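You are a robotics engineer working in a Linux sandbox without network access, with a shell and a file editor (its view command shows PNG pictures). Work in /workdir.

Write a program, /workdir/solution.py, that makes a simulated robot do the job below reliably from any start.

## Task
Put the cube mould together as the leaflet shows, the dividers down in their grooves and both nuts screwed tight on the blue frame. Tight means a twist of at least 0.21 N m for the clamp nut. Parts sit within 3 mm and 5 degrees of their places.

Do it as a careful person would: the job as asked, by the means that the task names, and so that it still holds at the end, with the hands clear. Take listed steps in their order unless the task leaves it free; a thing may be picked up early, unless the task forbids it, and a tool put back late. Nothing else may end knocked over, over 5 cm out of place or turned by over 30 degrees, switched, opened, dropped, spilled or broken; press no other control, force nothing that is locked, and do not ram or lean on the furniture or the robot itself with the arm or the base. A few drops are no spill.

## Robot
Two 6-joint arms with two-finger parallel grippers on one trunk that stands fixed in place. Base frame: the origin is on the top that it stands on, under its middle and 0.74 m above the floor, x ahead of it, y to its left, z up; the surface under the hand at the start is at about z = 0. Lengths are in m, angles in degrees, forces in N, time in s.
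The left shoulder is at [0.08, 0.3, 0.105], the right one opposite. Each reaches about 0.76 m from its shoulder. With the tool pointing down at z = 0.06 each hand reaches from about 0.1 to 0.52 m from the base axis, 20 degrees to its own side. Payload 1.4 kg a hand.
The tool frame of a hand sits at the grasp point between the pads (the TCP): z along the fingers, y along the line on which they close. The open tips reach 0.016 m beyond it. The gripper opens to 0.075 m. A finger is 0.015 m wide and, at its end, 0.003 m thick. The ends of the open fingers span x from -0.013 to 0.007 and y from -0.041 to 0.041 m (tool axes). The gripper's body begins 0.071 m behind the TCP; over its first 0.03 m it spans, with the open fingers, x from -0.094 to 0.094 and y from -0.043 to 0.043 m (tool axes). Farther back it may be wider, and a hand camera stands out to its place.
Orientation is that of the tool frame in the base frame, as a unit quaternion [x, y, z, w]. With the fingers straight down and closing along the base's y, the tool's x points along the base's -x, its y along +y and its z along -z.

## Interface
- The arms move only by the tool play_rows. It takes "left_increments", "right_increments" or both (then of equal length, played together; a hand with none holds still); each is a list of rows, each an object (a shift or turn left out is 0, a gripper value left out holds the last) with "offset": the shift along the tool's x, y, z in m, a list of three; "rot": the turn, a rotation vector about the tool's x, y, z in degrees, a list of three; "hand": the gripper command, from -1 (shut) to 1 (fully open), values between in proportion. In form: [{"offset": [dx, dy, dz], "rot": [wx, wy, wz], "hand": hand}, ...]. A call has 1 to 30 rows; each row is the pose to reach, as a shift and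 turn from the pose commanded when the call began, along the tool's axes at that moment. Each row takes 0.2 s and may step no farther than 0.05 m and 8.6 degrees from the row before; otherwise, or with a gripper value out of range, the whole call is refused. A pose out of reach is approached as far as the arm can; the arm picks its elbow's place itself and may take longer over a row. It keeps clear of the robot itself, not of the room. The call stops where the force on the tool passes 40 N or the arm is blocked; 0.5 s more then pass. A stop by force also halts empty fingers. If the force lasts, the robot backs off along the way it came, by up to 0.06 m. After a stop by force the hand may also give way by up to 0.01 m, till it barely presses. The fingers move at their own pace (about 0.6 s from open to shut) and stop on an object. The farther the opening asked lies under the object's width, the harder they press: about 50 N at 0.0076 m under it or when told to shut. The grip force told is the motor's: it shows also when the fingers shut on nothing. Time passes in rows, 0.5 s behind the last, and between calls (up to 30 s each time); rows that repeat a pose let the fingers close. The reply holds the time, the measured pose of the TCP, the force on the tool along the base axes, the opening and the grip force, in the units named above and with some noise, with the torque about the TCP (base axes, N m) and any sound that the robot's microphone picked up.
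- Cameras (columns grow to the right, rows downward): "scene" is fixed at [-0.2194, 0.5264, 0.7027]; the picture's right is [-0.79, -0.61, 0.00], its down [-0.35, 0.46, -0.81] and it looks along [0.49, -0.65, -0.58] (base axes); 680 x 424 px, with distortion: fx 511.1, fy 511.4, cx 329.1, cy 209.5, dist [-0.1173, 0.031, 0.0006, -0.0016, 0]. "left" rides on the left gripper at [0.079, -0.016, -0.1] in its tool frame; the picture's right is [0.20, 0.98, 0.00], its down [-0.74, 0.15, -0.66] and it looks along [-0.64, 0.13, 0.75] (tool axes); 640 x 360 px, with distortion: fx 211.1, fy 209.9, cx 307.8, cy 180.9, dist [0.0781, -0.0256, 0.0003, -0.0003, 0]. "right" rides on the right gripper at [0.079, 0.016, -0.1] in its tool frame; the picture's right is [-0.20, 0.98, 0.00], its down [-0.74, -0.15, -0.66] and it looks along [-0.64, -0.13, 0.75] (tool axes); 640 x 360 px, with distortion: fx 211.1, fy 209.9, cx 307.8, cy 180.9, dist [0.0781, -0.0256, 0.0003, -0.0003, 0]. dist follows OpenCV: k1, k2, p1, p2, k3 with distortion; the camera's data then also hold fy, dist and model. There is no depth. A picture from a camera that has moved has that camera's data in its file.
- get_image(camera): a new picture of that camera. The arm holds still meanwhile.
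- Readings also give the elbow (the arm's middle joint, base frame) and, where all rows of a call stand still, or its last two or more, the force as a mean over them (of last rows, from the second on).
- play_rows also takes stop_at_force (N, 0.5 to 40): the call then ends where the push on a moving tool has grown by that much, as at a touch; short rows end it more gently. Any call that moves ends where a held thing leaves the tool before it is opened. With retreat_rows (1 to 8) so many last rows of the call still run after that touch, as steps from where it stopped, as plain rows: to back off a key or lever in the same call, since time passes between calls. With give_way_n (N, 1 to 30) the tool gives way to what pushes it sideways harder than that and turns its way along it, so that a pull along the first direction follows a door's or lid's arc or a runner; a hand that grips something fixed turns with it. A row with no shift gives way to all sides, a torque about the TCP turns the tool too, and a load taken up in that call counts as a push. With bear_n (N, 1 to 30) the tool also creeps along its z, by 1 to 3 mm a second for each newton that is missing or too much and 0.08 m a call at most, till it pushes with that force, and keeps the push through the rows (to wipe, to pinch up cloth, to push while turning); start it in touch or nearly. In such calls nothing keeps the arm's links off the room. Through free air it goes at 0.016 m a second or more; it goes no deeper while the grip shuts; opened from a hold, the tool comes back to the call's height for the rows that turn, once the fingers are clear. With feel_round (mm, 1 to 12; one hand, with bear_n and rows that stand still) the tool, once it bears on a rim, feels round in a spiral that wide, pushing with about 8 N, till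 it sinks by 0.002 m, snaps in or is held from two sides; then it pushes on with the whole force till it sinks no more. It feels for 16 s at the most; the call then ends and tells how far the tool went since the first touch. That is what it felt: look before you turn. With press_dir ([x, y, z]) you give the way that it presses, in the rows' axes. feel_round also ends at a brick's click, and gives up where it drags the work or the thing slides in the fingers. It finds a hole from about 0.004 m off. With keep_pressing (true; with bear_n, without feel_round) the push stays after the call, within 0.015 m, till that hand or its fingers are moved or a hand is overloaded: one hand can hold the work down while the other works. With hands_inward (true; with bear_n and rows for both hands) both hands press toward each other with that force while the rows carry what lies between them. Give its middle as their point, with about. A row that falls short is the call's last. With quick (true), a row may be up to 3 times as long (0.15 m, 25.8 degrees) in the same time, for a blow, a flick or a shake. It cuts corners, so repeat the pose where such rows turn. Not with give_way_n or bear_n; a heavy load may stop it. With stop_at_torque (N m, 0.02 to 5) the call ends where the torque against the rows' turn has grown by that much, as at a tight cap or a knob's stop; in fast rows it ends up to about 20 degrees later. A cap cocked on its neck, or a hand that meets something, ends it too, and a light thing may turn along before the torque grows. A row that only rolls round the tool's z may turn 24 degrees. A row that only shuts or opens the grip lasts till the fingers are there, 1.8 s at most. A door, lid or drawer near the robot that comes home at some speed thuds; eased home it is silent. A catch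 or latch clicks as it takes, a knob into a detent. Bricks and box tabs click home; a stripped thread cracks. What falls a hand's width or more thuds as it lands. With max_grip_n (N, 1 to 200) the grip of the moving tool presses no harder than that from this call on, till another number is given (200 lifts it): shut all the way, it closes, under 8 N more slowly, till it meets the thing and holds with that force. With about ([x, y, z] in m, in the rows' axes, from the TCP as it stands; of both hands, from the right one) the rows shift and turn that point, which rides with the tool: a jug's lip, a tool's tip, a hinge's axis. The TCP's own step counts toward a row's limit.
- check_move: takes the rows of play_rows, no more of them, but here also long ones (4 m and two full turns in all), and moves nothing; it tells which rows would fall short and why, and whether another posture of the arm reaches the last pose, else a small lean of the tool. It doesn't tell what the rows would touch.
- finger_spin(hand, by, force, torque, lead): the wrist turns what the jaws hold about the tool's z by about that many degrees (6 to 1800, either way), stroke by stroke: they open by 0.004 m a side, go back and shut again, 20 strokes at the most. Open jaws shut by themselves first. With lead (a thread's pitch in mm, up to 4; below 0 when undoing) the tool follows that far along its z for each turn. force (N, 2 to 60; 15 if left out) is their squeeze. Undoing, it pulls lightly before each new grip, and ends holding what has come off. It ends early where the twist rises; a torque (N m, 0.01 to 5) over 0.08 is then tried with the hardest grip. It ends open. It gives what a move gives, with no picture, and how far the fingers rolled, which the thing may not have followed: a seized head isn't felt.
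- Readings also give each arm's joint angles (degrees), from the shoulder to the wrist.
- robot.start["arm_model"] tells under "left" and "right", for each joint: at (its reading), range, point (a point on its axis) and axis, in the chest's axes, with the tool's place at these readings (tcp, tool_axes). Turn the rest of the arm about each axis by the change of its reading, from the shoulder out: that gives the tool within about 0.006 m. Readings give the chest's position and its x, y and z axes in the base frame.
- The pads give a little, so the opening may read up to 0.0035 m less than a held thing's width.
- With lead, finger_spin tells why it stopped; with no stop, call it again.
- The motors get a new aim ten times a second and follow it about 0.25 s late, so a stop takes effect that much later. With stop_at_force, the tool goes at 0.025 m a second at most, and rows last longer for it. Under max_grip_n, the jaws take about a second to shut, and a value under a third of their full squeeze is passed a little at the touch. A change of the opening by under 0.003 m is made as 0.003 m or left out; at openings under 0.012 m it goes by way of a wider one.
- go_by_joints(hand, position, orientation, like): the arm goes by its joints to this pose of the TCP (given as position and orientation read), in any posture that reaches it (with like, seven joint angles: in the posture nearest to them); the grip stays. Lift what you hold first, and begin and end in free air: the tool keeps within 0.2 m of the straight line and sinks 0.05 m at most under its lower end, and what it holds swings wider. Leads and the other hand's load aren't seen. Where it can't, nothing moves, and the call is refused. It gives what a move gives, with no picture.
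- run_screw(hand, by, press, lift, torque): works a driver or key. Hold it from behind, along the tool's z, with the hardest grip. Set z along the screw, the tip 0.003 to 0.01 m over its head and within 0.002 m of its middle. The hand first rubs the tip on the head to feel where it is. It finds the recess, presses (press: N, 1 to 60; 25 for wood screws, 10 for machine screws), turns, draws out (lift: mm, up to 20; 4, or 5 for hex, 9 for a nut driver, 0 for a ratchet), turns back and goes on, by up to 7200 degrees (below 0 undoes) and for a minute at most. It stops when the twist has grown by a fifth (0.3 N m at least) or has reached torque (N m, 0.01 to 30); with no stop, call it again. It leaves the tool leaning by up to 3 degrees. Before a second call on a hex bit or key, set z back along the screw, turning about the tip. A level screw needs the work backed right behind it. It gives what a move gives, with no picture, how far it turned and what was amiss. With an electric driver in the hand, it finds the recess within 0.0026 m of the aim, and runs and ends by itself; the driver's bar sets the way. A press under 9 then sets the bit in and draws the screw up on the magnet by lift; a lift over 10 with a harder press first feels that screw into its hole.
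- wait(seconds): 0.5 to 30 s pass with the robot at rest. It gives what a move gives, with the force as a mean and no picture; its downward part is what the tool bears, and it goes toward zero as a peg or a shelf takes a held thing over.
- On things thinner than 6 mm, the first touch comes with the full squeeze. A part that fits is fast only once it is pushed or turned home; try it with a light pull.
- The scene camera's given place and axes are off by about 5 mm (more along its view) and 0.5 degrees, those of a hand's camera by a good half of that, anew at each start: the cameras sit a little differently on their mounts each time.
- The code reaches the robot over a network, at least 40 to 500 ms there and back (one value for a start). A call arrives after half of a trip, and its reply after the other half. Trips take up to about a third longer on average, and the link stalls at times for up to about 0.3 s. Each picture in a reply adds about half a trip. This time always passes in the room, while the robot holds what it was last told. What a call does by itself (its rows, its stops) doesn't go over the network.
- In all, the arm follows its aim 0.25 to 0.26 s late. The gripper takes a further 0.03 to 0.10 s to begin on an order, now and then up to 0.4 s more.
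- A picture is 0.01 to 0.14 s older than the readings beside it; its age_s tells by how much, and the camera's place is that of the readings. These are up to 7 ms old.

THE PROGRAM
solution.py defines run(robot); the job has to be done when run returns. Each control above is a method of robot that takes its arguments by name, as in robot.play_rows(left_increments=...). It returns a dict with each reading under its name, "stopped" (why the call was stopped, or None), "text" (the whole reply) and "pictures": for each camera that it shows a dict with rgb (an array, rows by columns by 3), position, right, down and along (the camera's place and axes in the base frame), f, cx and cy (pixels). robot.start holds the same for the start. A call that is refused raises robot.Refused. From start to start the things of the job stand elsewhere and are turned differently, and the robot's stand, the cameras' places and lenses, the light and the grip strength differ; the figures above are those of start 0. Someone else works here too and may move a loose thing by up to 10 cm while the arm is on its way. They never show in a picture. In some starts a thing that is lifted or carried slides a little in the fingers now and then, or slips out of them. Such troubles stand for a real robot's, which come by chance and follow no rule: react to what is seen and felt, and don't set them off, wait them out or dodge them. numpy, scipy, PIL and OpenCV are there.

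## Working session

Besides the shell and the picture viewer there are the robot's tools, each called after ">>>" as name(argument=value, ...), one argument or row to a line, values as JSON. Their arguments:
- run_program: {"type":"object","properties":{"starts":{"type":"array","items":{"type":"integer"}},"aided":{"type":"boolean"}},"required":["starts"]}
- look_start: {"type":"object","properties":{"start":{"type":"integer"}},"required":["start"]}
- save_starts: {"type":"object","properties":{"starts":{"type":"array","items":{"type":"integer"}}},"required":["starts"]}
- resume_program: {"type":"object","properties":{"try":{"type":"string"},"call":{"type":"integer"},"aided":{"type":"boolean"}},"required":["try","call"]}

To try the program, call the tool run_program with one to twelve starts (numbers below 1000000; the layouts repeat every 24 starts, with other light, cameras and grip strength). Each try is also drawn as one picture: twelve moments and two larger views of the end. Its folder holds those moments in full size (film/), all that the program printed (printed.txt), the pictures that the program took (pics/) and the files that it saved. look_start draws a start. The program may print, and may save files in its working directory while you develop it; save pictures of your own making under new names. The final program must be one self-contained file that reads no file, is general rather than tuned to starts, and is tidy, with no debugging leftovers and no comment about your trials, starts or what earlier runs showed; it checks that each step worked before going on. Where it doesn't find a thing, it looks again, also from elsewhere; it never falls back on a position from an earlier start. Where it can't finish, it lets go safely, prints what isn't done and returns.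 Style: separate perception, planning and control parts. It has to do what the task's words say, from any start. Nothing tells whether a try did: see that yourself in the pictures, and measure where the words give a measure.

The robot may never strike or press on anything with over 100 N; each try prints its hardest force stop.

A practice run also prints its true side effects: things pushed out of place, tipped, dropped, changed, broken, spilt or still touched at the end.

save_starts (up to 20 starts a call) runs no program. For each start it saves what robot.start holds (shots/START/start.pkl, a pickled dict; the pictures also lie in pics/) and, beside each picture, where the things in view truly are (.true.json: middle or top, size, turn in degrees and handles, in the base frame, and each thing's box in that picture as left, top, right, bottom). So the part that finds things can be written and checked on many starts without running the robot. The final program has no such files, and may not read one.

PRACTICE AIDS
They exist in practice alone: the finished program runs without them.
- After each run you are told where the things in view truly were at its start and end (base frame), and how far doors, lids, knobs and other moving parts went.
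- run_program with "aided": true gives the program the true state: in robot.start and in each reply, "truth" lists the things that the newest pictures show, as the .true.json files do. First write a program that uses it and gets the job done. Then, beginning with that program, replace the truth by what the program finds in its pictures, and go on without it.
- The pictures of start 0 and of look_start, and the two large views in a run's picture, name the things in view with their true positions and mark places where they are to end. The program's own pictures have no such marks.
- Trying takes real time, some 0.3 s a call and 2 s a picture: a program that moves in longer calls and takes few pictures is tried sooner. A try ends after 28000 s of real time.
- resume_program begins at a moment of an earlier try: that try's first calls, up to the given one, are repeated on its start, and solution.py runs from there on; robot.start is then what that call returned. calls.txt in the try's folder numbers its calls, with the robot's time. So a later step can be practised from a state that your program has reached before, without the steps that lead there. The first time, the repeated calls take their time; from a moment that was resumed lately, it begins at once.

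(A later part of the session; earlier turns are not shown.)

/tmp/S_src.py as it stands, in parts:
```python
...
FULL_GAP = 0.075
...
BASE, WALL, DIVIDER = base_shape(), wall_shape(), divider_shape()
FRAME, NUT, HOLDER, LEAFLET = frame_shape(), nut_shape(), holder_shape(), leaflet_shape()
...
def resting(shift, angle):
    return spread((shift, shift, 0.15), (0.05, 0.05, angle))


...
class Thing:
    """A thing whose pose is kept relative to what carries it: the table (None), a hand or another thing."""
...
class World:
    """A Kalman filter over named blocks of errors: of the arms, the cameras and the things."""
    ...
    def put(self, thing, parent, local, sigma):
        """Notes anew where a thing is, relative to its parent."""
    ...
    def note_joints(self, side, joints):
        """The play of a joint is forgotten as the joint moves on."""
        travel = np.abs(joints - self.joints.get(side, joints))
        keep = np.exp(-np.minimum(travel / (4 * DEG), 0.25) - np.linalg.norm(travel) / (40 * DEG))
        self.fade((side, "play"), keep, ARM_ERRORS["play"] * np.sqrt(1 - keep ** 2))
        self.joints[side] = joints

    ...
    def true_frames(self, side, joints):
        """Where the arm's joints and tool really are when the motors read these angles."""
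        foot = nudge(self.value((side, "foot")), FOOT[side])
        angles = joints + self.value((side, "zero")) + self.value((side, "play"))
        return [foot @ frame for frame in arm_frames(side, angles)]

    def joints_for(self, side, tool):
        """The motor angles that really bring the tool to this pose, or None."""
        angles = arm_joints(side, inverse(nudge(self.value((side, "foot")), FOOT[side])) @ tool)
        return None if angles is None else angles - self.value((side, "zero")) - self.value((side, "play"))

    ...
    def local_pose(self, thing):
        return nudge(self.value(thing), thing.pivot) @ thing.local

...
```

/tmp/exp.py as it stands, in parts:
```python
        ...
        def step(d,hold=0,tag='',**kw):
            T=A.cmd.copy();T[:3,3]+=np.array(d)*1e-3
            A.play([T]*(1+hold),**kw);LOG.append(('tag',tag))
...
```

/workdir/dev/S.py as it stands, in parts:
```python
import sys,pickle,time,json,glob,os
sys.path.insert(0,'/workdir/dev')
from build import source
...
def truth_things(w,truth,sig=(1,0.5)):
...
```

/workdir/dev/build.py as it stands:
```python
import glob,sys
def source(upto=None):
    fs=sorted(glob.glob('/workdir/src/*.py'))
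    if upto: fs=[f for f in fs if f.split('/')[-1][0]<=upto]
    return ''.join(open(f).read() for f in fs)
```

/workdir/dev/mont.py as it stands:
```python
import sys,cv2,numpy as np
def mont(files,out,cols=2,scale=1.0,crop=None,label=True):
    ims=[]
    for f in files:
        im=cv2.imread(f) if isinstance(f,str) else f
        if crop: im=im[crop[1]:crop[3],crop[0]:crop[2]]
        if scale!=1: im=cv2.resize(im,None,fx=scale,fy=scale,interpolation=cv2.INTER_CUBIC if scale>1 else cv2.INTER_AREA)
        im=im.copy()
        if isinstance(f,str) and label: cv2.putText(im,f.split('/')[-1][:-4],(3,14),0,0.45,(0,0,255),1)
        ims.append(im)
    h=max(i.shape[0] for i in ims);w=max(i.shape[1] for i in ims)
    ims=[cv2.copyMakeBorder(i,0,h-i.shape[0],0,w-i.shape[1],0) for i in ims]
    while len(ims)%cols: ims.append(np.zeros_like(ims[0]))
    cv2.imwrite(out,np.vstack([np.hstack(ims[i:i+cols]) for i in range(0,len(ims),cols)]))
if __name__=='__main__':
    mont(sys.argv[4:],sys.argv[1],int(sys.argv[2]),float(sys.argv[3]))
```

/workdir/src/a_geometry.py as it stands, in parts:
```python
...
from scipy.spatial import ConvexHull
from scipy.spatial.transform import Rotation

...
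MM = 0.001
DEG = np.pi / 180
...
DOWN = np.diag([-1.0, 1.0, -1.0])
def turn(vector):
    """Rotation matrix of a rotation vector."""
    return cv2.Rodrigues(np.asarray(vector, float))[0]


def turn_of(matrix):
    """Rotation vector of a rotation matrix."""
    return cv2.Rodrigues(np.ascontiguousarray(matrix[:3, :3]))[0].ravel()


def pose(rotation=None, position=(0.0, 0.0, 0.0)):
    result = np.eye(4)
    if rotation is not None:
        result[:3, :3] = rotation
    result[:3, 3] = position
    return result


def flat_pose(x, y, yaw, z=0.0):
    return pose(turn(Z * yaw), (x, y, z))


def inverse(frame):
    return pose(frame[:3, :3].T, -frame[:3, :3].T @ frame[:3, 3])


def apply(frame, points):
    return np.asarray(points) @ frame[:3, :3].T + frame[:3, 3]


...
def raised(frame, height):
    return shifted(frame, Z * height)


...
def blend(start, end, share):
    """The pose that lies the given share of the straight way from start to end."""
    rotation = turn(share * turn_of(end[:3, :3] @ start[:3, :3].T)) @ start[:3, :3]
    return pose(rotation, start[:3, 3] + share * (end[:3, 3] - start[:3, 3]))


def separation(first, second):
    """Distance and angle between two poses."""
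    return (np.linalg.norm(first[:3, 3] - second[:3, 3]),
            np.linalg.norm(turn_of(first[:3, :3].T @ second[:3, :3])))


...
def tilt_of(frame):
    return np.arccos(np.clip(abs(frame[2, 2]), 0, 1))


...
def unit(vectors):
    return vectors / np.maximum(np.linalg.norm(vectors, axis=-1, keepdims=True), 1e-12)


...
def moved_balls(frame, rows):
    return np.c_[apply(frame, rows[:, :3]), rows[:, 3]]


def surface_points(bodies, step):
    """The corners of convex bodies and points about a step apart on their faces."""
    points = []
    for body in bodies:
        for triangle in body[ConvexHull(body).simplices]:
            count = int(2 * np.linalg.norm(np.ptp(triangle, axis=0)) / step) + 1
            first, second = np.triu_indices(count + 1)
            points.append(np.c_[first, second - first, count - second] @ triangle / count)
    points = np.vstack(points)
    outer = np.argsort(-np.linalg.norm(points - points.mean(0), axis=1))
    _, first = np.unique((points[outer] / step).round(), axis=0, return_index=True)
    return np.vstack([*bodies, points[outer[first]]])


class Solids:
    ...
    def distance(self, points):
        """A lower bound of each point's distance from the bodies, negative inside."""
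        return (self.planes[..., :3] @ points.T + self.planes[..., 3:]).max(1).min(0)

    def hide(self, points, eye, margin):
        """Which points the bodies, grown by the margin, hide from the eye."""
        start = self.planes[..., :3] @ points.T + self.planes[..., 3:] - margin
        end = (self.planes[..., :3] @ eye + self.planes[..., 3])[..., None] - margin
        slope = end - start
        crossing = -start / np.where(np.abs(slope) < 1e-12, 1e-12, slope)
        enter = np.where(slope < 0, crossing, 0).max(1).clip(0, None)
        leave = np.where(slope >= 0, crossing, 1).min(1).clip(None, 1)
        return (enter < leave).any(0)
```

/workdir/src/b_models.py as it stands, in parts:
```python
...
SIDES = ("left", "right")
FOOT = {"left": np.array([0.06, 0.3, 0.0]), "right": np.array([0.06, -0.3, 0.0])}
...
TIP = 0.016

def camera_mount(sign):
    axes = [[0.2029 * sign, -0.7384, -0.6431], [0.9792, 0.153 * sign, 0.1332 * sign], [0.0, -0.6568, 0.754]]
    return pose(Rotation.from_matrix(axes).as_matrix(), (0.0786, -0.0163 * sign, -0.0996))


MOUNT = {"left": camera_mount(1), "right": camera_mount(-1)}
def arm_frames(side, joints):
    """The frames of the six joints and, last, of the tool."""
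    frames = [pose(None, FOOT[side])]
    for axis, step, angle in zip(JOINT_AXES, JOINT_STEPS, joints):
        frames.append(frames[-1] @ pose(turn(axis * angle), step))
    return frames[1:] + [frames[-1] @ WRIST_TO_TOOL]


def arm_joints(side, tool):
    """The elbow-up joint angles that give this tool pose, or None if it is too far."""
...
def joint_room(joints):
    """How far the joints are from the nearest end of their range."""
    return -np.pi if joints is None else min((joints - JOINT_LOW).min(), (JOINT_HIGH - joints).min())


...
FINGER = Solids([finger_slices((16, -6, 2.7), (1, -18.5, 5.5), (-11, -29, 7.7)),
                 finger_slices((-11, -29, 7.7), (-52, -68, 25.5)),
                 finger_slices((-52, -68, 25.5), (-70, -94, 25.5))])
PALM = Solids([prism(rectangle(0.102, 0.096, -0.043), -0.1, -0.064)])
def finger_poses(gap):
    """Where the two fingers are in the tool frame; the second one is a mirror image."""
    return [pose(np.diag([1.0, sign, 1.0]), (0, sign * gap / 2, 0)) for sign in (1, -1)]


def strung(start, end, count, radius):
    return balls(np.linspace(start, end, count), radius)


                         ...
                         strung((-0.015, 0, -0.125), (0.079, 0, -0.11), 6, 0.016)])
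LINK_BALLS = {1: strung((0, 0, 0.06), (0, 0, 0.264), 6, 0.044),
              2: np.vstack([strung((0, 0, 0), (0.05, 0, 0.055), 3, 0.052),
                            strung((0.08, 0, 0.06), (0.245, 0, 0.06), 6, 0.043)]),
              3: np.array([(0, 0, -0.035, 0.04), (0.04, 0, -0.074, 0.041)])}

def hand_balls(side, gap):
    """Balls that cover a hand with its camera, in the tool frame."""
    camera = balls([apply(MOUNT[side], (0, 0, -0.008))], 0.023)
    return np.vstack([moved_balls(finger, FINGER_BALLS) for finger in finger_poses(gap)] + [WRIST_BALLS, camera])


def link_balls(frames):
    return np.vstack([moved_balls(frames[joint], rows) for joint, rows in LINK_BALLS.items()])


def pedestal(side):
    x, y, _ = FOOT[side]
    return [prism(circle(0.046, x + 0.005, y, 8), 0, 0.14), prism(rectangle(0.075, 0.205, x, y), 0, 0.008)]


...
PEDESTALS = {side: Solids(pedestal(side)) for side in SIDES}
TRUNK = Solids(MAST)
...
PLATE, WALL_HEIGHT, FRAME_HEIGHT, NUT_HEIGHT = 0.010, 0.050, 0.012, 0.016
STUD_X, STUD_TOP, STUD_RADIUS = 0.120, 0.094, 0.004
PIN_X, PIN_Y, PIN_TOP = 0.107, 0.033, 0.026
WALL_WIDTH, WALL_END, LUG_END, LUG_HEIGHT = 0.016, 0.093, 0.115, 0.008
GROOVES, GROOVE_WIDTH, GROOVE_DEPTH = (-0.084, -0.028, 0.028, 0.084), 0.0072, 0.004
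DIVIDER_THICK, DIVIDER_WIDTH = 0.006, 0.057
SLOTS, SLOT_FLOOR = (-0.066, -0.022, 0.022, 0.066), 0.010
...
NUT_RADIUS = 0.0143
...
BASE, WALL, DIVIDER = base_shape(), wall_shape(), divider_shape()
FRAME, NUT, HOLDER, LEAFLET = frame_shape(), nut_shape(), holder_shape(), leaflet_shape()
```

View /workdir/pics/m.png

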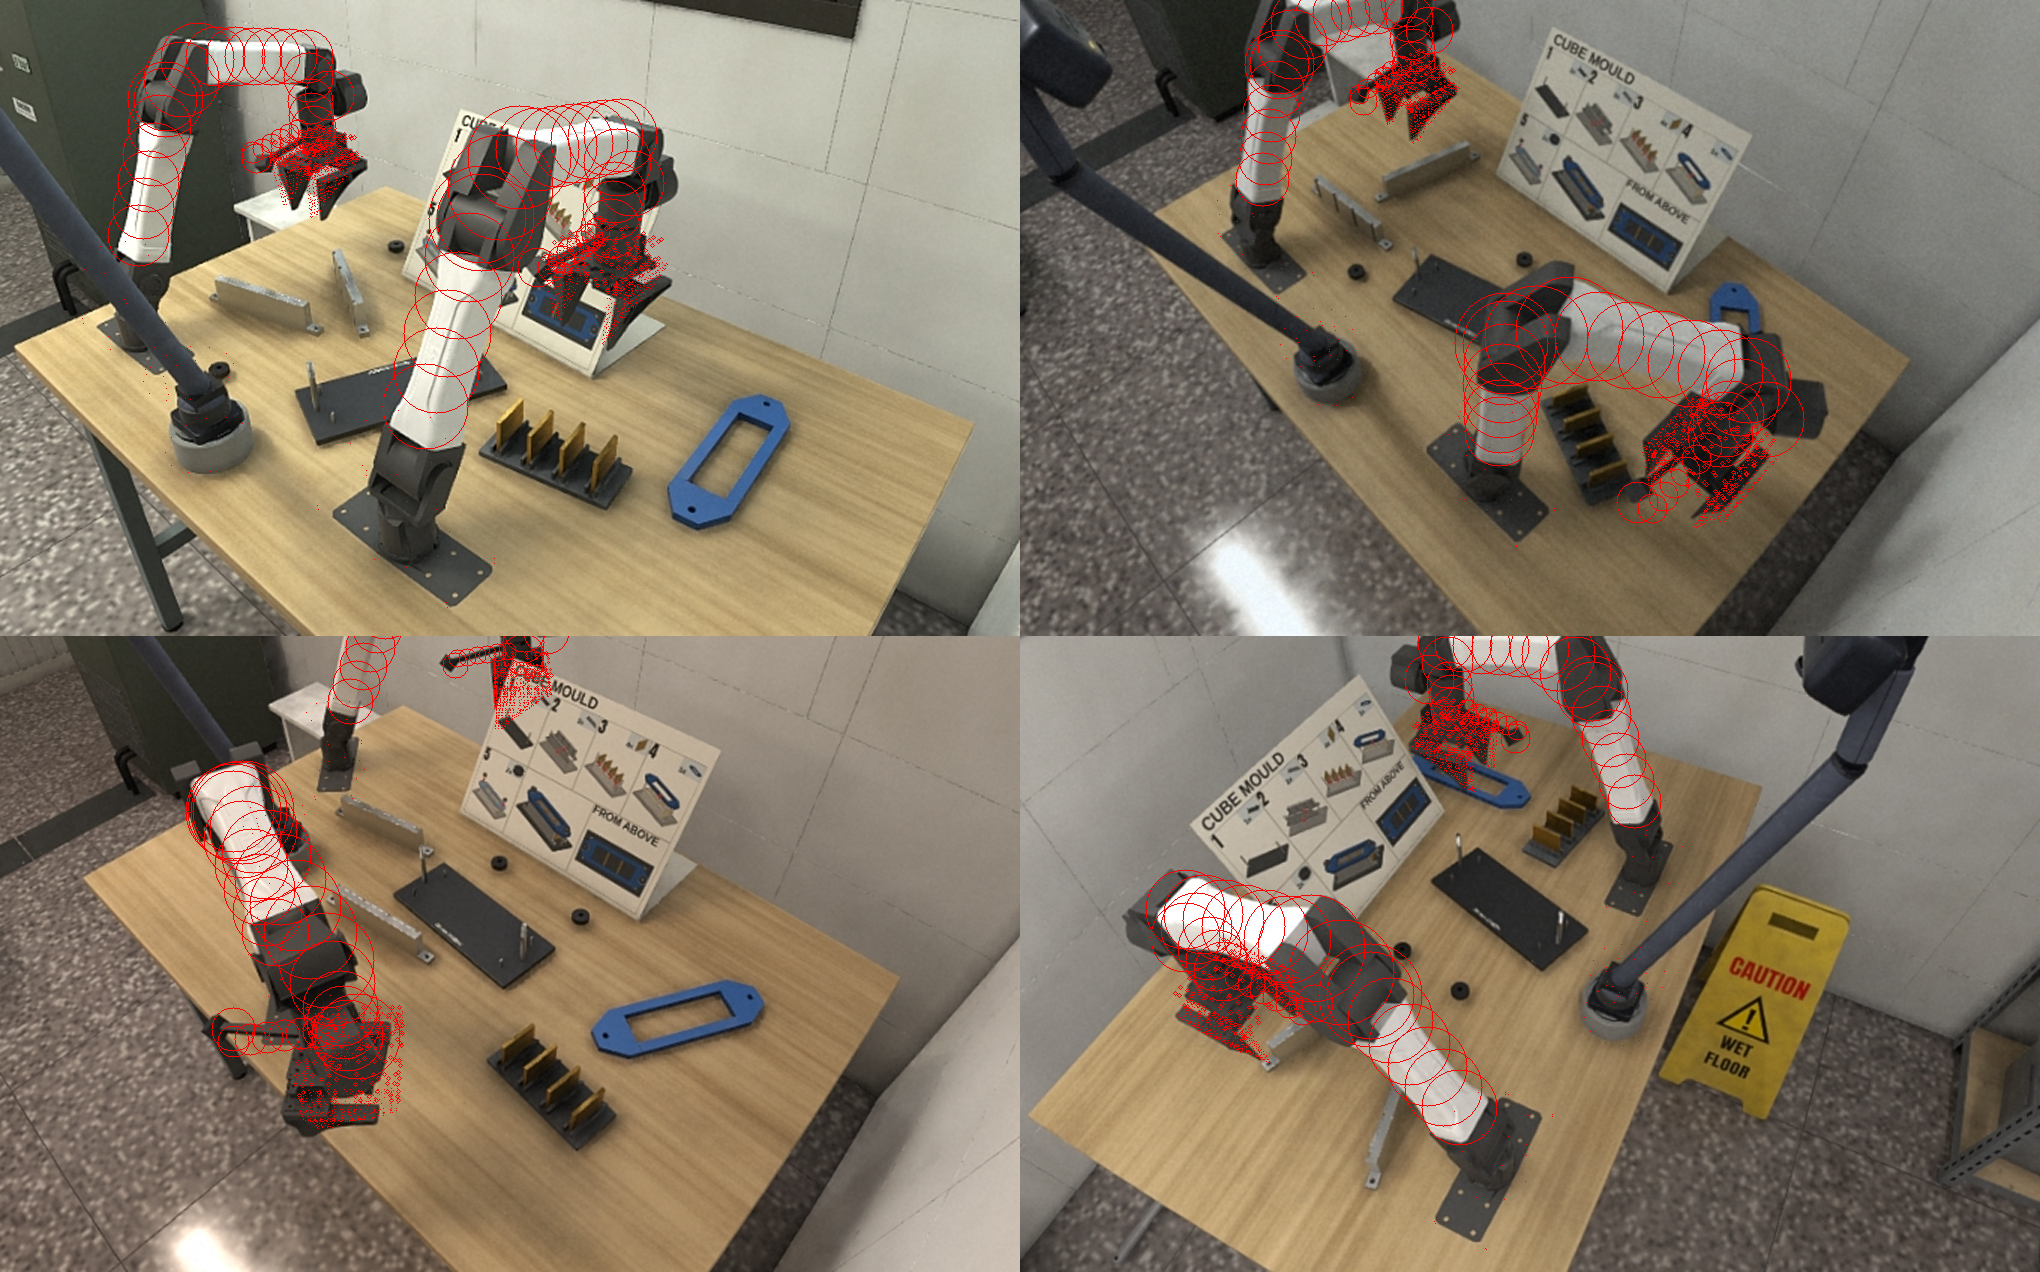

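```bash
cd /workdir; sed -i 's/3: np.array(\[(0, 0, -0.035, 0.04), (0.04, 0, -0.074, 0.041)\])}/3: np.array([(0, 0, -0.035, 0.04), (0.03, 0, -0.07, 0.043), (0.062, 0, -0.07, 0.043)])}/' src/b_models.py
cat > src/e_planning.py <<'E'
# ======================================================================================
# Planning: free space and routes
# ======================================================================================

LIMIT_ROOM = 2.5 * DEG
FAR = 0.04
TRAVEL_ROOM = 0.014


class Space:
    """What one arm, with a given opening and perhaps a load, has to keep clear of."""

    def __init__(self, world, side, gap, ignored=(), load=None):
        self.world, self.side = world, side
        carried = [thing for thing in world.things if thing.parent == side]
        loads = [(thing.shape, world.local_pose(thing)) for thing in carried if thing not in ignored]
        self.hand = np.vstack([hand_balls(side, gap)] + [moved_balls(local, shape.balls)
                                                         for shape, local in loads + ([load] if load else [])])
        self.obstacles = [(thing.shape.solids, world.pose(thing)) for thing in world.things
                          if thing not in carried and thing not in ignored]
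        self.obstacles += [(TRUNK, np.eye(4))] + [(solids, np.eye(4)) for solids in PEDESTALS.values()]
        self.obstacles = [(solids, inverse(frame), apply(frame, solids.corners)) for solids, frame in self.obstacles]
        self.lows = np.array([corners.min(0) for *_, corners in self.obstacles]) - FAR
        self.highs = np.array([corners.max(0) for *_, corners in self.obstacles]) + FAR
        other = other_side(side)
        self.other_arm = arm_balls(world.true_frames(other, world.joints[other]))

    def clearance(self, joints, table=True, other_arm=True):
        """The least distance of the arm from anything, up to FAR."""
        frames = self.world.true_frames(self.side, joints)
        hand, links = moved_balls(frames[-1], self.hand), link_balls(frames)
        least = min(FAR, (hand[:, 2] - hand[:, 3]).min() + (0 if table else TRAVEL_ROOM))
        for rows in (hand, links):
            low, high = (rows[:, :3] - rows[:, 3:]).min(0), (rows[:, :3] + rows[:, 3:]).max(0)
            for index in np.flatnonzero(((low < self.highs) & (high > self.lows)).all(1)):
                solids, local, _ = self.obstacles[index]
                if rows is hand or solids is not PEDESTALS[self.side]:
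                    least = min(least, solids.clearance(moved_balls(local, rows), least))
        least = min(least, ball_gap(hand, links[:UPPER_ARM_BALLS]))
        if other_arm:
            least = min(least, ball_gap(np.vstack([hand[::4], links]), self.other_arm) - 0.02)
        return least

    def passable(self, start, end, rooms):
        """Whether the straight way in joint space is free; the room asked for may be less at its ends."""
        length = travel_length(start, end)
        count = int(length / 0.012) + 2
        for index in sorted(range(1, count), key=lambda index: -(index & -index)):
            share = index / count
            wanted = min(TRAVEL_ROOM, rooms[0] + 0.08 * share * length, rooms[1] + 0.08 * (1 - share) * length)
            if self.clearance(start + share * (end - start)) < wanted:
                return False
        return True

    def route(self, start, goal):
        """Joint angles to pass through from start to goal, or None."""
        first, last = self.clearance(start) - 1.5 * MM, self.clearance(goal) - 1.5 * MM
        if self.passable(start, goal, (first, last)):
            return [goal]
        from_start, to_goal = [], []
        for via in self.detours(start, goal):
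            if self.clearance(via) < TRAVEL_ROOM + 4 * MM:
                continue
            reached, reaching = self.passable(start, via, (first, FAR)), self.passable(via, goal, (FAR, last))
            if reached and reaching:
                return [via, goal]
            pairs = [(via, other) for other in to_goal] * reached + [(other, via) for other in from_start] * reaching
            for before, after in pairs[:4]:
                if self.passable(before, after, (FAR, FAR)):
                    return [before, after, goal]
            from_start += [via] * reached
            to_goal += [via] * reaching
        return None

    def detours(self, start, goal):
        """Postures above and nearer than the two ends, the shortest detours first."""
        random = np.random.default_rng(0)
        vias = []
        for share in random.choice([0.0, 0.5, 1.0], 400):
            tool = arm_frames(self.side, start + share * (goal - start))[-1]
            outward = unit((tool[:3, 3] - FOOT[self.side]) * (1, 1, 0))
            size = random.uniform(0.2, 1)
            shift = Z * random.uniform(0.03, 0.16) - outward * random.uniform(0, 0.16) + random.normal(0, 0.025, 3)
            lean = np.cross(outward, Z) * random.uniform(-0.1, 0.6) + Z * random.normal(0, 0.4)
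            via = arm_joints(self.side, pose(turn(lean * size ** 2) @ tool[:3, :3], tool[:3, 3] + shift * size))
            if joint_room(via) > LIMIT_ROOM:
                vias.append(via)
        return sorted(vias, key=lambda via: travel_length(start, via) + travel_length(via, goal))[:200]


def travel_length(start, end):
    """About how far the farthest part of the arm moves between two postures."""
    return np.linalg.norm((end - start) * (0.45, 0.4, 0.35, 0.25, 0.18, 0.14))


def parked(side):
    """The posture in which an arm waits, folded and turned away from the work."""
    outward = turn(Z * np.sign(FOOT[side][1]) * 75 * DEG)
    return arm_joints(side, pose(outward @ turn(-Y * 5 * DEG) @ DOWN, FOOT[side] + outward @ (0.2, 0, 0.185)))


# ======================================================================================
# Planning: where to look from
# ======================================================================================

def viewpoints(world, side, points, distances, random, room=0.025):
    """Free postures from which the hand's camera sees the points, the most telling and nearest first."""
    middle, rated = points.mean(0), []
    swing = np.arctan2(*(middle - FOOT[side])[1::-1])
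    mount = MOUNT[side]
    blockers = [(PALM, np.eye(4))] + [(FINGER, finger) for finger in finger_poses(world.gaps[side])]
    for _ in range(700):
        lean, yaw, roll = random.uniform((-10, -25, -115), (55, 25, 115)) * DEG
        rotation = turn(Z * swing) @ turn(-Y * lean) @ turn(X * yaw) @ turn(Z * roll) @ DOWN
        sight = mount[:3, :3] @ unit(np.array([random.uniform(-0.5, 0.5), random.uniform(-0.55, -0.3), 1]))
        tool = pose(rotation, middle - rotation @ (mount[:3, 3] + sight * random.uniform(*distances)))
        joints = world.joints_for(side, tool)
        if joint_room(joints) < LIMIT_ROOM or tool[2, 3] < TIP + room:
            continue
        local = apply(inverse(tool), points)
        seen = apply(inverse(mount), local)
        shown = (np.abs(seen[:, :2]) < seen[:, 2:] * (1.3, 0.76)).all(1)
        for solids, frame in blockers:
            shown &= ~solids.hide(apply(inverse(frame), local), apply(inverse(frame), mount[:3, 3]), 3 * MM)
        steepness = -(rotation @ sight)[2]
        rated.append((0.5 * travel_length(world.joints[side], joints) - shown.mean() - 0.6 * steepness, joints))
    space = Space(world, side, world.gaps[side])
    return (joints for _, joints in sorted(rated, key=lambda entry: entry[0]) if space.clearance(joints) >= room)


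# ======================================================================================
# Planning: grasps and transfers
# ======================================================================================

class Handling:
    """How a kind of thing is gripped: where on it, across which width, and how wide the fingers open."""

    def __init__(self, spots, yaws, leans, width, opening, release, lift):
        self.width, self.opening, self.release, self.lift = width, opening, release, lift
        self.grasps = []
        for (*spot, cost), yaw, lean in itertools.product(spots, yaws, leans):
            rotation = turn(Z * yaw * DEG) @ turn(Y * lean * DEG) @ DOWN
            grasp = pose(rotation, spot + rotation[:, 0] * 3 * MM)
            lowest = apply(grasp, FINGER.corners)[:, 2].min()
            self.grasps.append((raised(grasp, max(0.0, 1.5 * MM - lowest)), cost + (lean / 20) ** 2))


LEANS = (0, 12, -12, 24, -24, 36, -36, 48, -48)
HANDLING = {
    WALL: Handling([(0, 0, 0.037, 0)], (0, 180), LEANS, WALL_WIDTH, 0.042, 0.028, 0.03),
    DIVIDER: Handling([(0, 0, 0.048, 0)], (90, -90), LEANS[:5], DIVIDER_THICK, 0.022, 0.014, 0.035),
    FRAME: Handling([(0, y, 0, 0) for y in (0.033, -0.033)], (0, 180), LEANS[:7], 0.016, 0.04, 0.026, 0.03),
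    NUT: Handling([(0, 0, 0, 0)], range(0, 360, 20), LEANS, 2 * NUT_RADIUS, 0.052, 0.042, 0.03),
}


def hover_over(world, thing, tool):
    """The tool pose from which the open fingers go down onto a thing."""
    top = apply(world.pose(thing), thing.shape.solids.corners)[:, 2].max()
    return raised(tool, top + 0.016 - apply(tool, FINGER.corners)[:, 2].min())


def reach_cost(world, side, tools):
    """Grows as these tool poses come near the ends of the arm's reach; infinite beyond."""
    room = min(joint_room(world.joints_for(side, tool)) for tool in tools)
    return np.inf if room < LIMIT_ROOM else max(0.0, 1 - room / (12 * DEG)) ** 2


def crowding_cost(space, tools, needed, table=False):
    """Grows as the arm comes near other things at these tool poses; infinite if it is nearer than needed."""
    least = min(space.clearance(space.world.joints_for(space.side, tool), table, False) for tool in tools)
    return np.inf if least < needed else 2 * max(0.0, 1 - least / 0.012) ** 2


class Transfer:
    """One arm's way of taking a thing from one pose to another."""

    def __init__(self, side, grasp, start, goal, approach, cost):
        self.side, self.grasp, self.start, self.goal, self.approach, self.cost = side, grasp, start, goal, approach, cost


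def plan_transfer(world, thing, start, goals, approach, sides=SIDES, upright=False):
    """The best transfer to one of the goals, which are reached from approach above them; None if there is none."""
    handling, options = HANDLING[thing.shape], []
    for side, (grasp, cost) in itertools.product(sides, handling.grasps):
        if upright and tilt_of(grasp) > DEG:
            continue
        cost += reach_cost(world, side, [start @ grasp, raised(start @ grasp, handling.lift + 0.012)])
        for goal in goals if cost < np.inf else []:
            total = cost + reach_cost(world, side, [goal @ grasp, raised(goal @ grasp, approach)])
            if total < np.inf:
                options.append(Transfer(side, grasp, start, goal, approach, total))
    best, spaces = None, {}
    for option in sorted(options, key=lambda option: option.cost):
        if best and option.cost >= best.cost:
            break
        for gap, frame, rise in ((handling.opening, start, handling.lift), (handling.release, option.goal, approach)):
            if (option.side, gap) not in spaces:
                spaces[option.side, gap] = Space(world, option.side, gap, [thing])
            tools = [raised(frame @ option.grasp, share * rise) for share in (0, 0.5, 1)]
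            option.cost += crowding_cost(spaces[option.side, gap], tools, 2 * MM)
        if option.cost < (best.cost if best else np.inf):
            best = option
    return best


E
python3 - <<'E'
s=open('/workdir/src/a_geometry.py').read()
s=s.replace('''    def hide(self, points, eye, margin):''','''    def clearance(self, rows, limit):
        """The least distance of some balls from the bodies, if it is under the limit."""
        rows = rows[np.maximum(self.low - rows[:, :3], rows[:, :3] - self.high).max(1) - rows[:, 3] < limit]
        return (self.distance(rows[:, :3]) - rows[:, 3]).min(initial=limit)

    def hide(self, points, eye, margin):''')
s=s.replace('''def surface_points(''','''def ball_gap(first, second):
    return (cdist(first[:, :3], second[:, :3]) - first[:, 3:] - second[:, 3]).min()


def surface_points(''')
s=s.replace("from scipy.spatial.transform","from scipy.spatial.distance import cdist\nfrom scipy.spatial.transform")
open('/workdir/src/a_geometry.py','w').write(s)
s=open('/workdir/src/b_models.py').read()
s=s.replace('''def pedestal(side):''','''def arm_balls(frames):
    """Few balls that cover a whole arm with its hand."""
    hand = [(-0.044, 0, -0.14, 0.045), (-0.044, 0, -0.07, 0.072), (-0.01, 0, -0.015, 0.05), (0.06, 0, -0.11, 0.045)]
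    return np.vstack([link_balls(frames), moved_balls(frames[-1], np.array(hand))])


def pedestal(side):''')
s=s.replace('''LINK_BALLS = {1: strung((0, 0, 0.06), (0, 0, 0.264), 6, 0.044),''','''UPPER_ARM_BALLS = 6
LINK_BALLS = {1: strung((0, 0, 0.06), (0, 0, 0.264), UPPER_ARM_BALLS, 0.044),''')
s=s.replace('''def camera_mount(sign):''','''def other_side(side):
    return SIDES[side == "left"]


def camera_mount(sign):''')
open('/workdir/src/b_models.py','w').write(s)
E
cat >> dev/S.py <<'E'
def truth_all(i):
    out=[]
    for f in sorted(glob.glob(f'/workdir/shots/{i}/pics/*.true.json')):
        for t in json.load(open(f))['things']:
            if not any(u['name']==t['name'] and np.allclose(u['centre'],t['centre'],atol=2e-3) for u in out): out.append(t)
    return out
def layout(i):
    d=pickle.load(open(f'/workdir/shots/{i}/start.pkl','rb'));T=truth_all(i)
    w=World()
    for side in SIDES:
        w.joints[side]=parked(side);w.gaps[side]=0.075
    th=truth_things(w,[t for t in T if t['name']!='mould divider'])
    th['divider']=[w.put(Thing(DIVIDER),th['holder'][0],flat_pose(x,0,0,SLOT_FLOOR),resting(.5,.5)) for x in SLOTS]
    return w,th,d
E
python3 - <<'E'
import sys
sys.path.insert(0,'/workdir/dev')
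from S import *
print(parked('left')/DEG)
for i in range(24):
    w,th,d=layout(i);t0=time.time();B=w.pose(th['base'][0]);out=[]
    def f(p): return '--' if p is None else f"{p.side[0]}{tilt_of(p.grasp)/DEG:.0f}/{p.cost:.1f}"
    goals=[B@flat_pose(0,PIN_Y,0,PLATE),B@flat_pose(0,-PIN_Y,np.pi,PLATE)]
    for wl in th['wall']:
        out.append('W:'+','.join(f(plan_transfer(w,wl,w.pose(wl),[g],0.03)) for g in goals))
    for wl,g in zip(th['wall'],goals): w.put(wl,None,g,resting(1,1))
    for dv,x in zip(th['divider'],GROOVES):
        p=plan_transfer(w,dv,w.pose(dv),[B@flat_pose(x,0,a,PLATE) for a in (0,np.pi)],0.062);out.append('D:'+f(p))
        w.put(dv,None,B@flat_pose(x,0,0,PLATE),resting(1,1))
    fr=th['frame'][0];out.append('F:'+f(plan_transfer(w,fr,w.pose(fr),[B@flat_pose(0,0,a,0.06) for a in (0,np.pi)],0.046)))
    w.put(fr,None,B@flat_pose(0,0,0,0.06),resting(1,1))
    for n in th['nut']:
        out.append('N:'+','.join(f(plan_transfer(w,n,w.pose(n),[B@flat_pose(x,0,a*DEG,0.075) for a in range(0,360,30)],0.028,upright=True)) for x in (-STUD_X,STUD_X)))
    print(i,' '.join(out),f'{time.time()-t0:.1f}s')
E
```

```text
[75.     -9.041   8.4555 -4.4145 -0.     -0.    ]
0 W:--,r36/3.5 W:r0/0.0,r0/0.1 D:r12/0.8 D:r12/0.8 D:r12/0.8 D:-- F:r0/0.7 N:r0/0.9,r0/0.9 N:r0/0.8,r0/0.8 2.7s
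1 W:--,-- W:r0/0.0,r0/0.6 D:r12/0.8 D:r12/0.8 D:r12/0.8 D:r12/0.8 F:r0/0.7 N:r0/0.8,r0/0.8 N:r0/0.8,r0/0.8 2.9s
2 W:--,-- W:--,l24/1.5 D:l12/0.8 D:l12/0.8 D:l12/0.8 D:l0/1.2 F:l0/1.0 N:l0/0.8,-- N:--,-- 1.2s
3 W:--,-- W:--,r0/0.0 D:r12/0.9 D:r12/0.8 D:r12/0.8 D:r12/0.8 F:-- N:r0/1.0,r0/0.8 N:r0/1.1,r0/0.8 3.9s
4 W:l12/0.4,l0/0.1 W:l12/0.4,r24/1.5 D:r12/0.8 D:r12/0.8 D:r12/0.8 D:r12/0.8 F:r0/0.7 N:--,-- N:r0/0.8,r0/0.8 2.1s
5 W:l48/6.6,-- W:l48/6.6,r0/0.0 D:r12/0.8 D:r12/0.8 D:r12/0.8 D:r12/0.8 F:r12/1.0 N:r0/0.8,r0/0.8 N:r0/0.8,r0/0.8 2.6s
6 W:--,l0/0.2 W:l12/0.4,l0/0.2 D:r12/0.8 D:r0/1.7 D:-- D:r0/0.9 F:r0/0.7 N:l0/0.8,r0/0.8 N:r0/0.8,r0/0.8 2.8s
7 W:l12/0.4,l0/0.2 W:l12/0.4,-- D:r12/0.8 D:r0/1.0 D:-- D:r0/2.0 F:r0/0.7 N:r0/1.3,r0/0.8 N:l0/0.8,r0/0.8 2.3s
8 W:l0/0.0,l0/0.1 W:--,l0/0.0 D:r12/1.3 D:r12/0.9 D:r12/0.8 D:r12/0.9 F:-- N:l0/1.3,l0/1.2 N:l0/0.8,l0/0.8 2.6s
9 W:l0/0.0,l0/0.0 W:r0/0.0,-- D:r12/0.8 D:r0/0.9 D:r12/0.8 D:r12/0.9 F:r0/0.7 N:--,l0/0.8 N:--,l0/0.8 1.8s
10 W:l0/0.0,l12/0.4 W:l0/0.0,l12/0.4 D:r12/0.8 D:r12/0.8 D:r12/0.8 D:r12/0.9 F:r0/0.9 N:--,l0/0.8 N:--,l0/1.3 0.8s
11 W:l12/0.4,-- W:l12/0.4,l12/0.4 D:r12/0.8 D:r12/0.8 D:r12/0.8 D:r12/0.8 F:r0/0.7 N:r0/0.8,l0/0.8 N:r0/0.8,l0/0.8 3.2s
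12 W:--,r36/3.2 W:r0/0.0,-- D:r12/0.8 D:r12/0.8 D:r12/0.8 D:r12/0.8 F:r0/0.7 N:r0/0.8,r0/0.8 N:r0/0.8,r0/0.8 2.6s
13 W:r0/0.0,r0/0.0 W:r0/0.0,r0/0.0 D:r12/0.8 D:r12/0.8 D:r12/0.9 D:r24/2.1 F:r36/3.9 N:r0/0.8,r0/0.8 N:r0/0.9,r0/0.9 1.8s
14 W:--,l0/0.1 W:--,r0/0.0 D:r12/1.3 D:r12/0.9 D:r0/1.1 D:r12/0.8 F:r12/1.0 N:l0/0.8,-- N:--,r0/0.8 1.3s
15 W:l0/0.1,l0/0.5 W:l0/0.8,r0/0.0 D:r12/0.8 D:r0/1.0 D:r12/0.8 D:r24/1.8 F:r12/1.0 N:--,l0/0.9 N:r0/0.8,l0/1.7 1.2s
16 W:l0/0.3,-- W:l0/0.1,l12/0.4 D:r12/0.8 D:r12/0.8 D:r12/0.8 D:r12/0.8 F:r0/0.7 N:--,l0/0.8 N:--,l0/0.8 1.3s
17 W:l12/0.6,l12/0.4 W:l12/0.6,l12/0.4 D:r12/0.8 D:r0/0.9 D:r0/1.1 D:r12/0.8 F:r0/0.7 N:r0/0.8,r0/0.8 N:r0/0.8,r0/0.8 2.9s
18 W:r0/0.2,r0/0.0 W:l12/0.4,-- D:r12/2.9 D:r0/1.6 D:r12/0.8 D:r12/0.8 F:r0/0.7 N:r0/1.0,r0/0.8 N:l0/0.8,-- 1.4s
19 W:--,-- W:r0/0.0,-- D:r12/0.8 D:r12/0.8 D:r12/0.8 D:r12/0.9 F:r0/0.7 N:r0/0.8,r0/1.0 N:r0/0.8,r0/1.0 1.9s
20 W:l0/0.0,l0/0.0 W:l0/0.0,r48/6.6 D:r12/0.8 D:r0/0.9 D:r0/0.9 D:r0/0.9 F:r0/0.7 N:l0/0.8,r0/0.8 N:l0/0.8,-- 2.1s
21 W:r36/3.2,-- W:--,r0/0.0 D:r0/0.9 D:r12/0.8 D:r12/0.8 D:r12/0.8 F:r0/0.7 N:--,-- N:--,-- 0.3s
22 W:r24/1.5,r24/1.5 W:r0/0.3,r0/0.3 D:r12/0.8 D:r12/0.8 D:r12/0.8 D:r12/0.8 F:r12/1.4 N:r0/0.8,r0/0.8 N:r0/0.8,r0/0.8 2.2s
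23 W:--,l12/0.4 W:--,r0/0.0 D:-- D:r12/0.8 D:r12/0.8 D:r12/0.8 F:r0/0.7 N:l0/0.8,r0/1.2 N:r0/1.0,r0/0.8 1.4s
```

```bash
cd /workdir; cat > src/f_arm.py <<'E'
# ======================================================================================
# Control: one arm
# ======================================================================================

ROW_SHIFT, ROW_TURN, MOST_ROWS = 0.04, 8 * DEG, 30


class Trouble(Exception):
    """A step did not go as planned."""


class Arm:
    """Moves one arm. It keeps the pose last commanded (the aim), which the soft arm trails by its sag."""

    def __init__(self, robot, world, side):
        self.robot, self.world, self.side = robot, world, side
        self.skew = np.zeros(6)
        self.note(robot.start)
        self.aim = self.measured

    def note(self, reply):
        self.measured = pose(Rotation.from_quat(reply[f"{self.side}_orientation"]).as_matrix(),
                             reply[f"{self.side}_position"])
        self.force = np.array(reply[f"{self.side}_ft_force"])
        self.moment = np.array(reply[f"{self.side}_moment"])
        self.world.gaps[self.side] = reply[f"{self.side}_finger_gap"]
        self.world.note_joints(self.side, arm_joints(self.side, self.measured) + self.skew)

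    @property
    def gap(self):
        return self.world.gaps[self.side]

    @property
    def joints(self):
        return self.world.joints[self.side]

    @property
    def tool(self):
        """Where the tool really is."""
        return self.world.pose(self.side)

    def look(self):
        view = self.world.view(self.side, self.robot.get_image(camera=self.side)["pictures"][self.side])
        self.skew = view.joints - arm_joints(self.side, self.measured)
        return view

    def play(self, aims, opening=None, **options):
        """Goes through the aims, one to a row."""
        for first in range(0, len(aims), MOST_ROWS):
            batch = aims[first:first + MOST_ROWS]
            steps = [inverse(self.aim) @ aim for aim in batch]
            grip = {} if opening is None else {"hand": float(np.clip(2 * opening / FULL_GAP - 1, -1, 1))}
            rows = [{"offset": step[:3, 3].tolist(), "rot": (turn_of(step) / DEG).tolist(), **grip} for step in steps]
            reply = self.robot.play_rows(**{f"{self.side}_increments": rows}, **options)
            self.note(reply)
            self.aim = batch[-1]
            if reply["stopped"] or "out of reach" in reply["text"]:
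                self.aim = self.measured
                raise Trouble(f"the {self.side} arm was stopped: {reply['stopped'] or 'out of reach'}")

    def grip(self, opening, **options):
        self.play([self.aim] * 4, opening, **options)

    def as_read(self, joints):
        return arm_frames(self.side, joints - self.skew)[-1]

    def aim_for(self, tool):
        """The aim that would bring a stiff arm's tool to this pose."""
        joints = self.world.joints_for(self.side, tool)
        if joint_room(joints) < 0.5 * DEG:
            raise Trouble(f"the {self.side} arm cannot reach there")
        return self.as_read(joints)

    def follow(self, route, opening=None, pace=1.0):
        """Goes through postures, straight in joint space, easing into the last."""
        aims, start = [self.aim], arm_joints(self.side, self.aim) + self.skew
        for end in route:
            count = int(travel_length(start, end) / (0.004 * pace)) + 2
            fine = [self.as_read(joints) for joints in np.linspace(start, end, count)]
            for index, (here, ahead) in enumerate(itertools.pairwise(fine)):
                shift, angle = separation(aims[-1], ahead)
                easing = min(pace, 0.25 + 0.05 * (count - index)) if end is route[-1] else pace
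                if shift > ROW_SHIFT * easing or angle > ROW_TURN * easing:
                    aims.append(here)
            aims.append(fine[-1])
            start = end
        self.play(aims[1:] + aims[-1:], opening)

    def travel(self, joints, opening=None, pace=1.0):
        """Goes to a posture by a free route."""
        route = Space(self.world, self.side, max(self.gap, opening or 0)).route(self.joints, joints)
        if route is None:
            raise Trouble(f"the {self.side} arm has no free route")
        self.follow(route, opening, pace)

    def line(self, start, end, step):
        """Aims along the straight way between two aims, without the first."""
        shift, angle = separation(start, end)
        count = int(max(shift / step, angle / min(ROW_TURN, step * 5))) + 1
        return [blend(start, end, (index + 1) / count) for index in range(count)]

    def moved_aim(self, start, end):
        """The present aim, moved as the tool has to move from one true pose to another."""
        first, second = self.aim_for(start), self.aim_for(end)
        return pose(second[:3, :3] @ first[:3, :3].T @ self.aim[:3, :3], self.aim[:3, 3] + second[:3, 3] - first[:3, 3])

    def glide(self, start, end, step=0.01, opening=None, **options):
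        """Moves the aim straight as far as from one true pose to another."""
        aims = self.line(self.aim, self.moved_aim(start, end), step)
        self.play(aims + aims[-1:], opening, **options)

    def shake(self, aim, size=1.0):
        """Aims that swing the joints to and fro less and less, so that they stick in the middle of their friction."""
        joints = arm_joints(self.side, aim)
        return [arm_frames(self.side, joints + sign * share * size * STICKING)[-1]
                for sign, share in zip(itertools.cycle((1, -1)), (1.0, 0.85, 0.7, 0.55, 0.4)) for _ in range(2)] + [aim]

    def settle(self, tool, tolerance=0.7 * MM, tries=6):
        """Corrects the aim until the tool is really at this pose."""
        for _ in range(tries):
            shift, angle = separation(self.tool, tool)
            if shift + 0.05 * angle < tolerance:
                break
            aim = self.moved_aim(self.tool, tool)
            self.play(self.line(self.aim, aim, 0.01) + [aim] * 2)


STICKING = np.array([0.45, 0.45, 0.45, 0.8, 0.8, 0.8]) * DEG
E
cat > dev/harness.py <<'E'

# ---- development only ----
import pickle, time, traceback
np.set_printoptions(precision=2,suppress=True,linewidth=170)
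class Tape:
    def __init__(s,robot):
        s.robot=robot;s.Refused=robot.Refused;s.start=robot.start;s.log=[('start',{},robot.start)];s.truth=robot.start.get('truth');s.n=0
    def __getattr__(s,name):
        def call(**kw):
            s.n+=1
            try: rep=getattr(s.robot,name)(**kw)
            except s.Refused as e:
                s.log.append((name,kw,('refused',str(e))));raise
            s.log.append((name,kw,rep))
            if rep.get('truth'): s.truth=rep['truth']
            return rep
        return call
    def dump(s): pickle.dump(s.log,open('tape.pkl','wb'))
KINDS={'mould base':BASE,'grooved wall':WALL,'filling frame':FRAME,'clamp nut':NUT,'divider holder':HOLDER,'leaflet':LEAFLET}
def e6(A,B):
    """A relative to B in mm and degrees"""
    d=inverse(B)@A;return np.r_[d[:3,3]/MM,turn_of(d)/DEG].round(2)
E
python3 - <<'E'
import sys
sys.path.insert(0,'/workdir/dev')
from S import *
L=pickle.load(open('/workdir/runs/007_start7/log.pkl','rb'))
D=[]
for a in L[:100]:
    if a[0]!='move': continue
    r=a[3];m=pose(Rotation.from_quat(r['left_orientation']).as_matrix(),r['left_position'])
    D.append((arm_joints('left',m)-arm_joints('left',a[2]))/DEG)
L2=pickle.load(open('/workdir/runs/005_start7/log.pkl','rb'))
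D=np.array(D);print(D.min(0),D.max(0),D.std(0))
for side in SIDES:
    D=np.array([(arm_joints(side,pose(Rotation.from_quat(a[3][side+'_orientation']).as_matrix(),a[3][side+'_position']))-arm_joints(side,a[2]))/DEG for a in L2 if a[0]=='move' and a[1]==side])
    print(np.percentile(D,[5,50,95],axis=0))
E
```

```text
[-0.3194 -0.1342 -0.7801  0.01    0.0152 -0.2786] [0.2787 0.8845 0.2468 0.5431 0.1621 0.4928] [0.1259 0.2436 0.2486 0.1068 0.0318 0.1892]
[[-0.2292 -0.5633 -0.646  -0.3821 -0.4414 -0.5618]
 [ 0.0233  0.0173  0.002   0.0961  0.0277 -0.1907]
 [ 0.4699  0.508   0.7853  0.5732  0.2608  0.1152]]
[[-0.5153 -0.3125 -0.3917 -0.5829 -0.5016 -0.8898]
 [ 0.0219 -0.0427  0.0422  0.0088 -0.1686 -0.2411]
 [ 0.7077  0.3624  0.4773  0.4088  0.4926  0.2122]]
```

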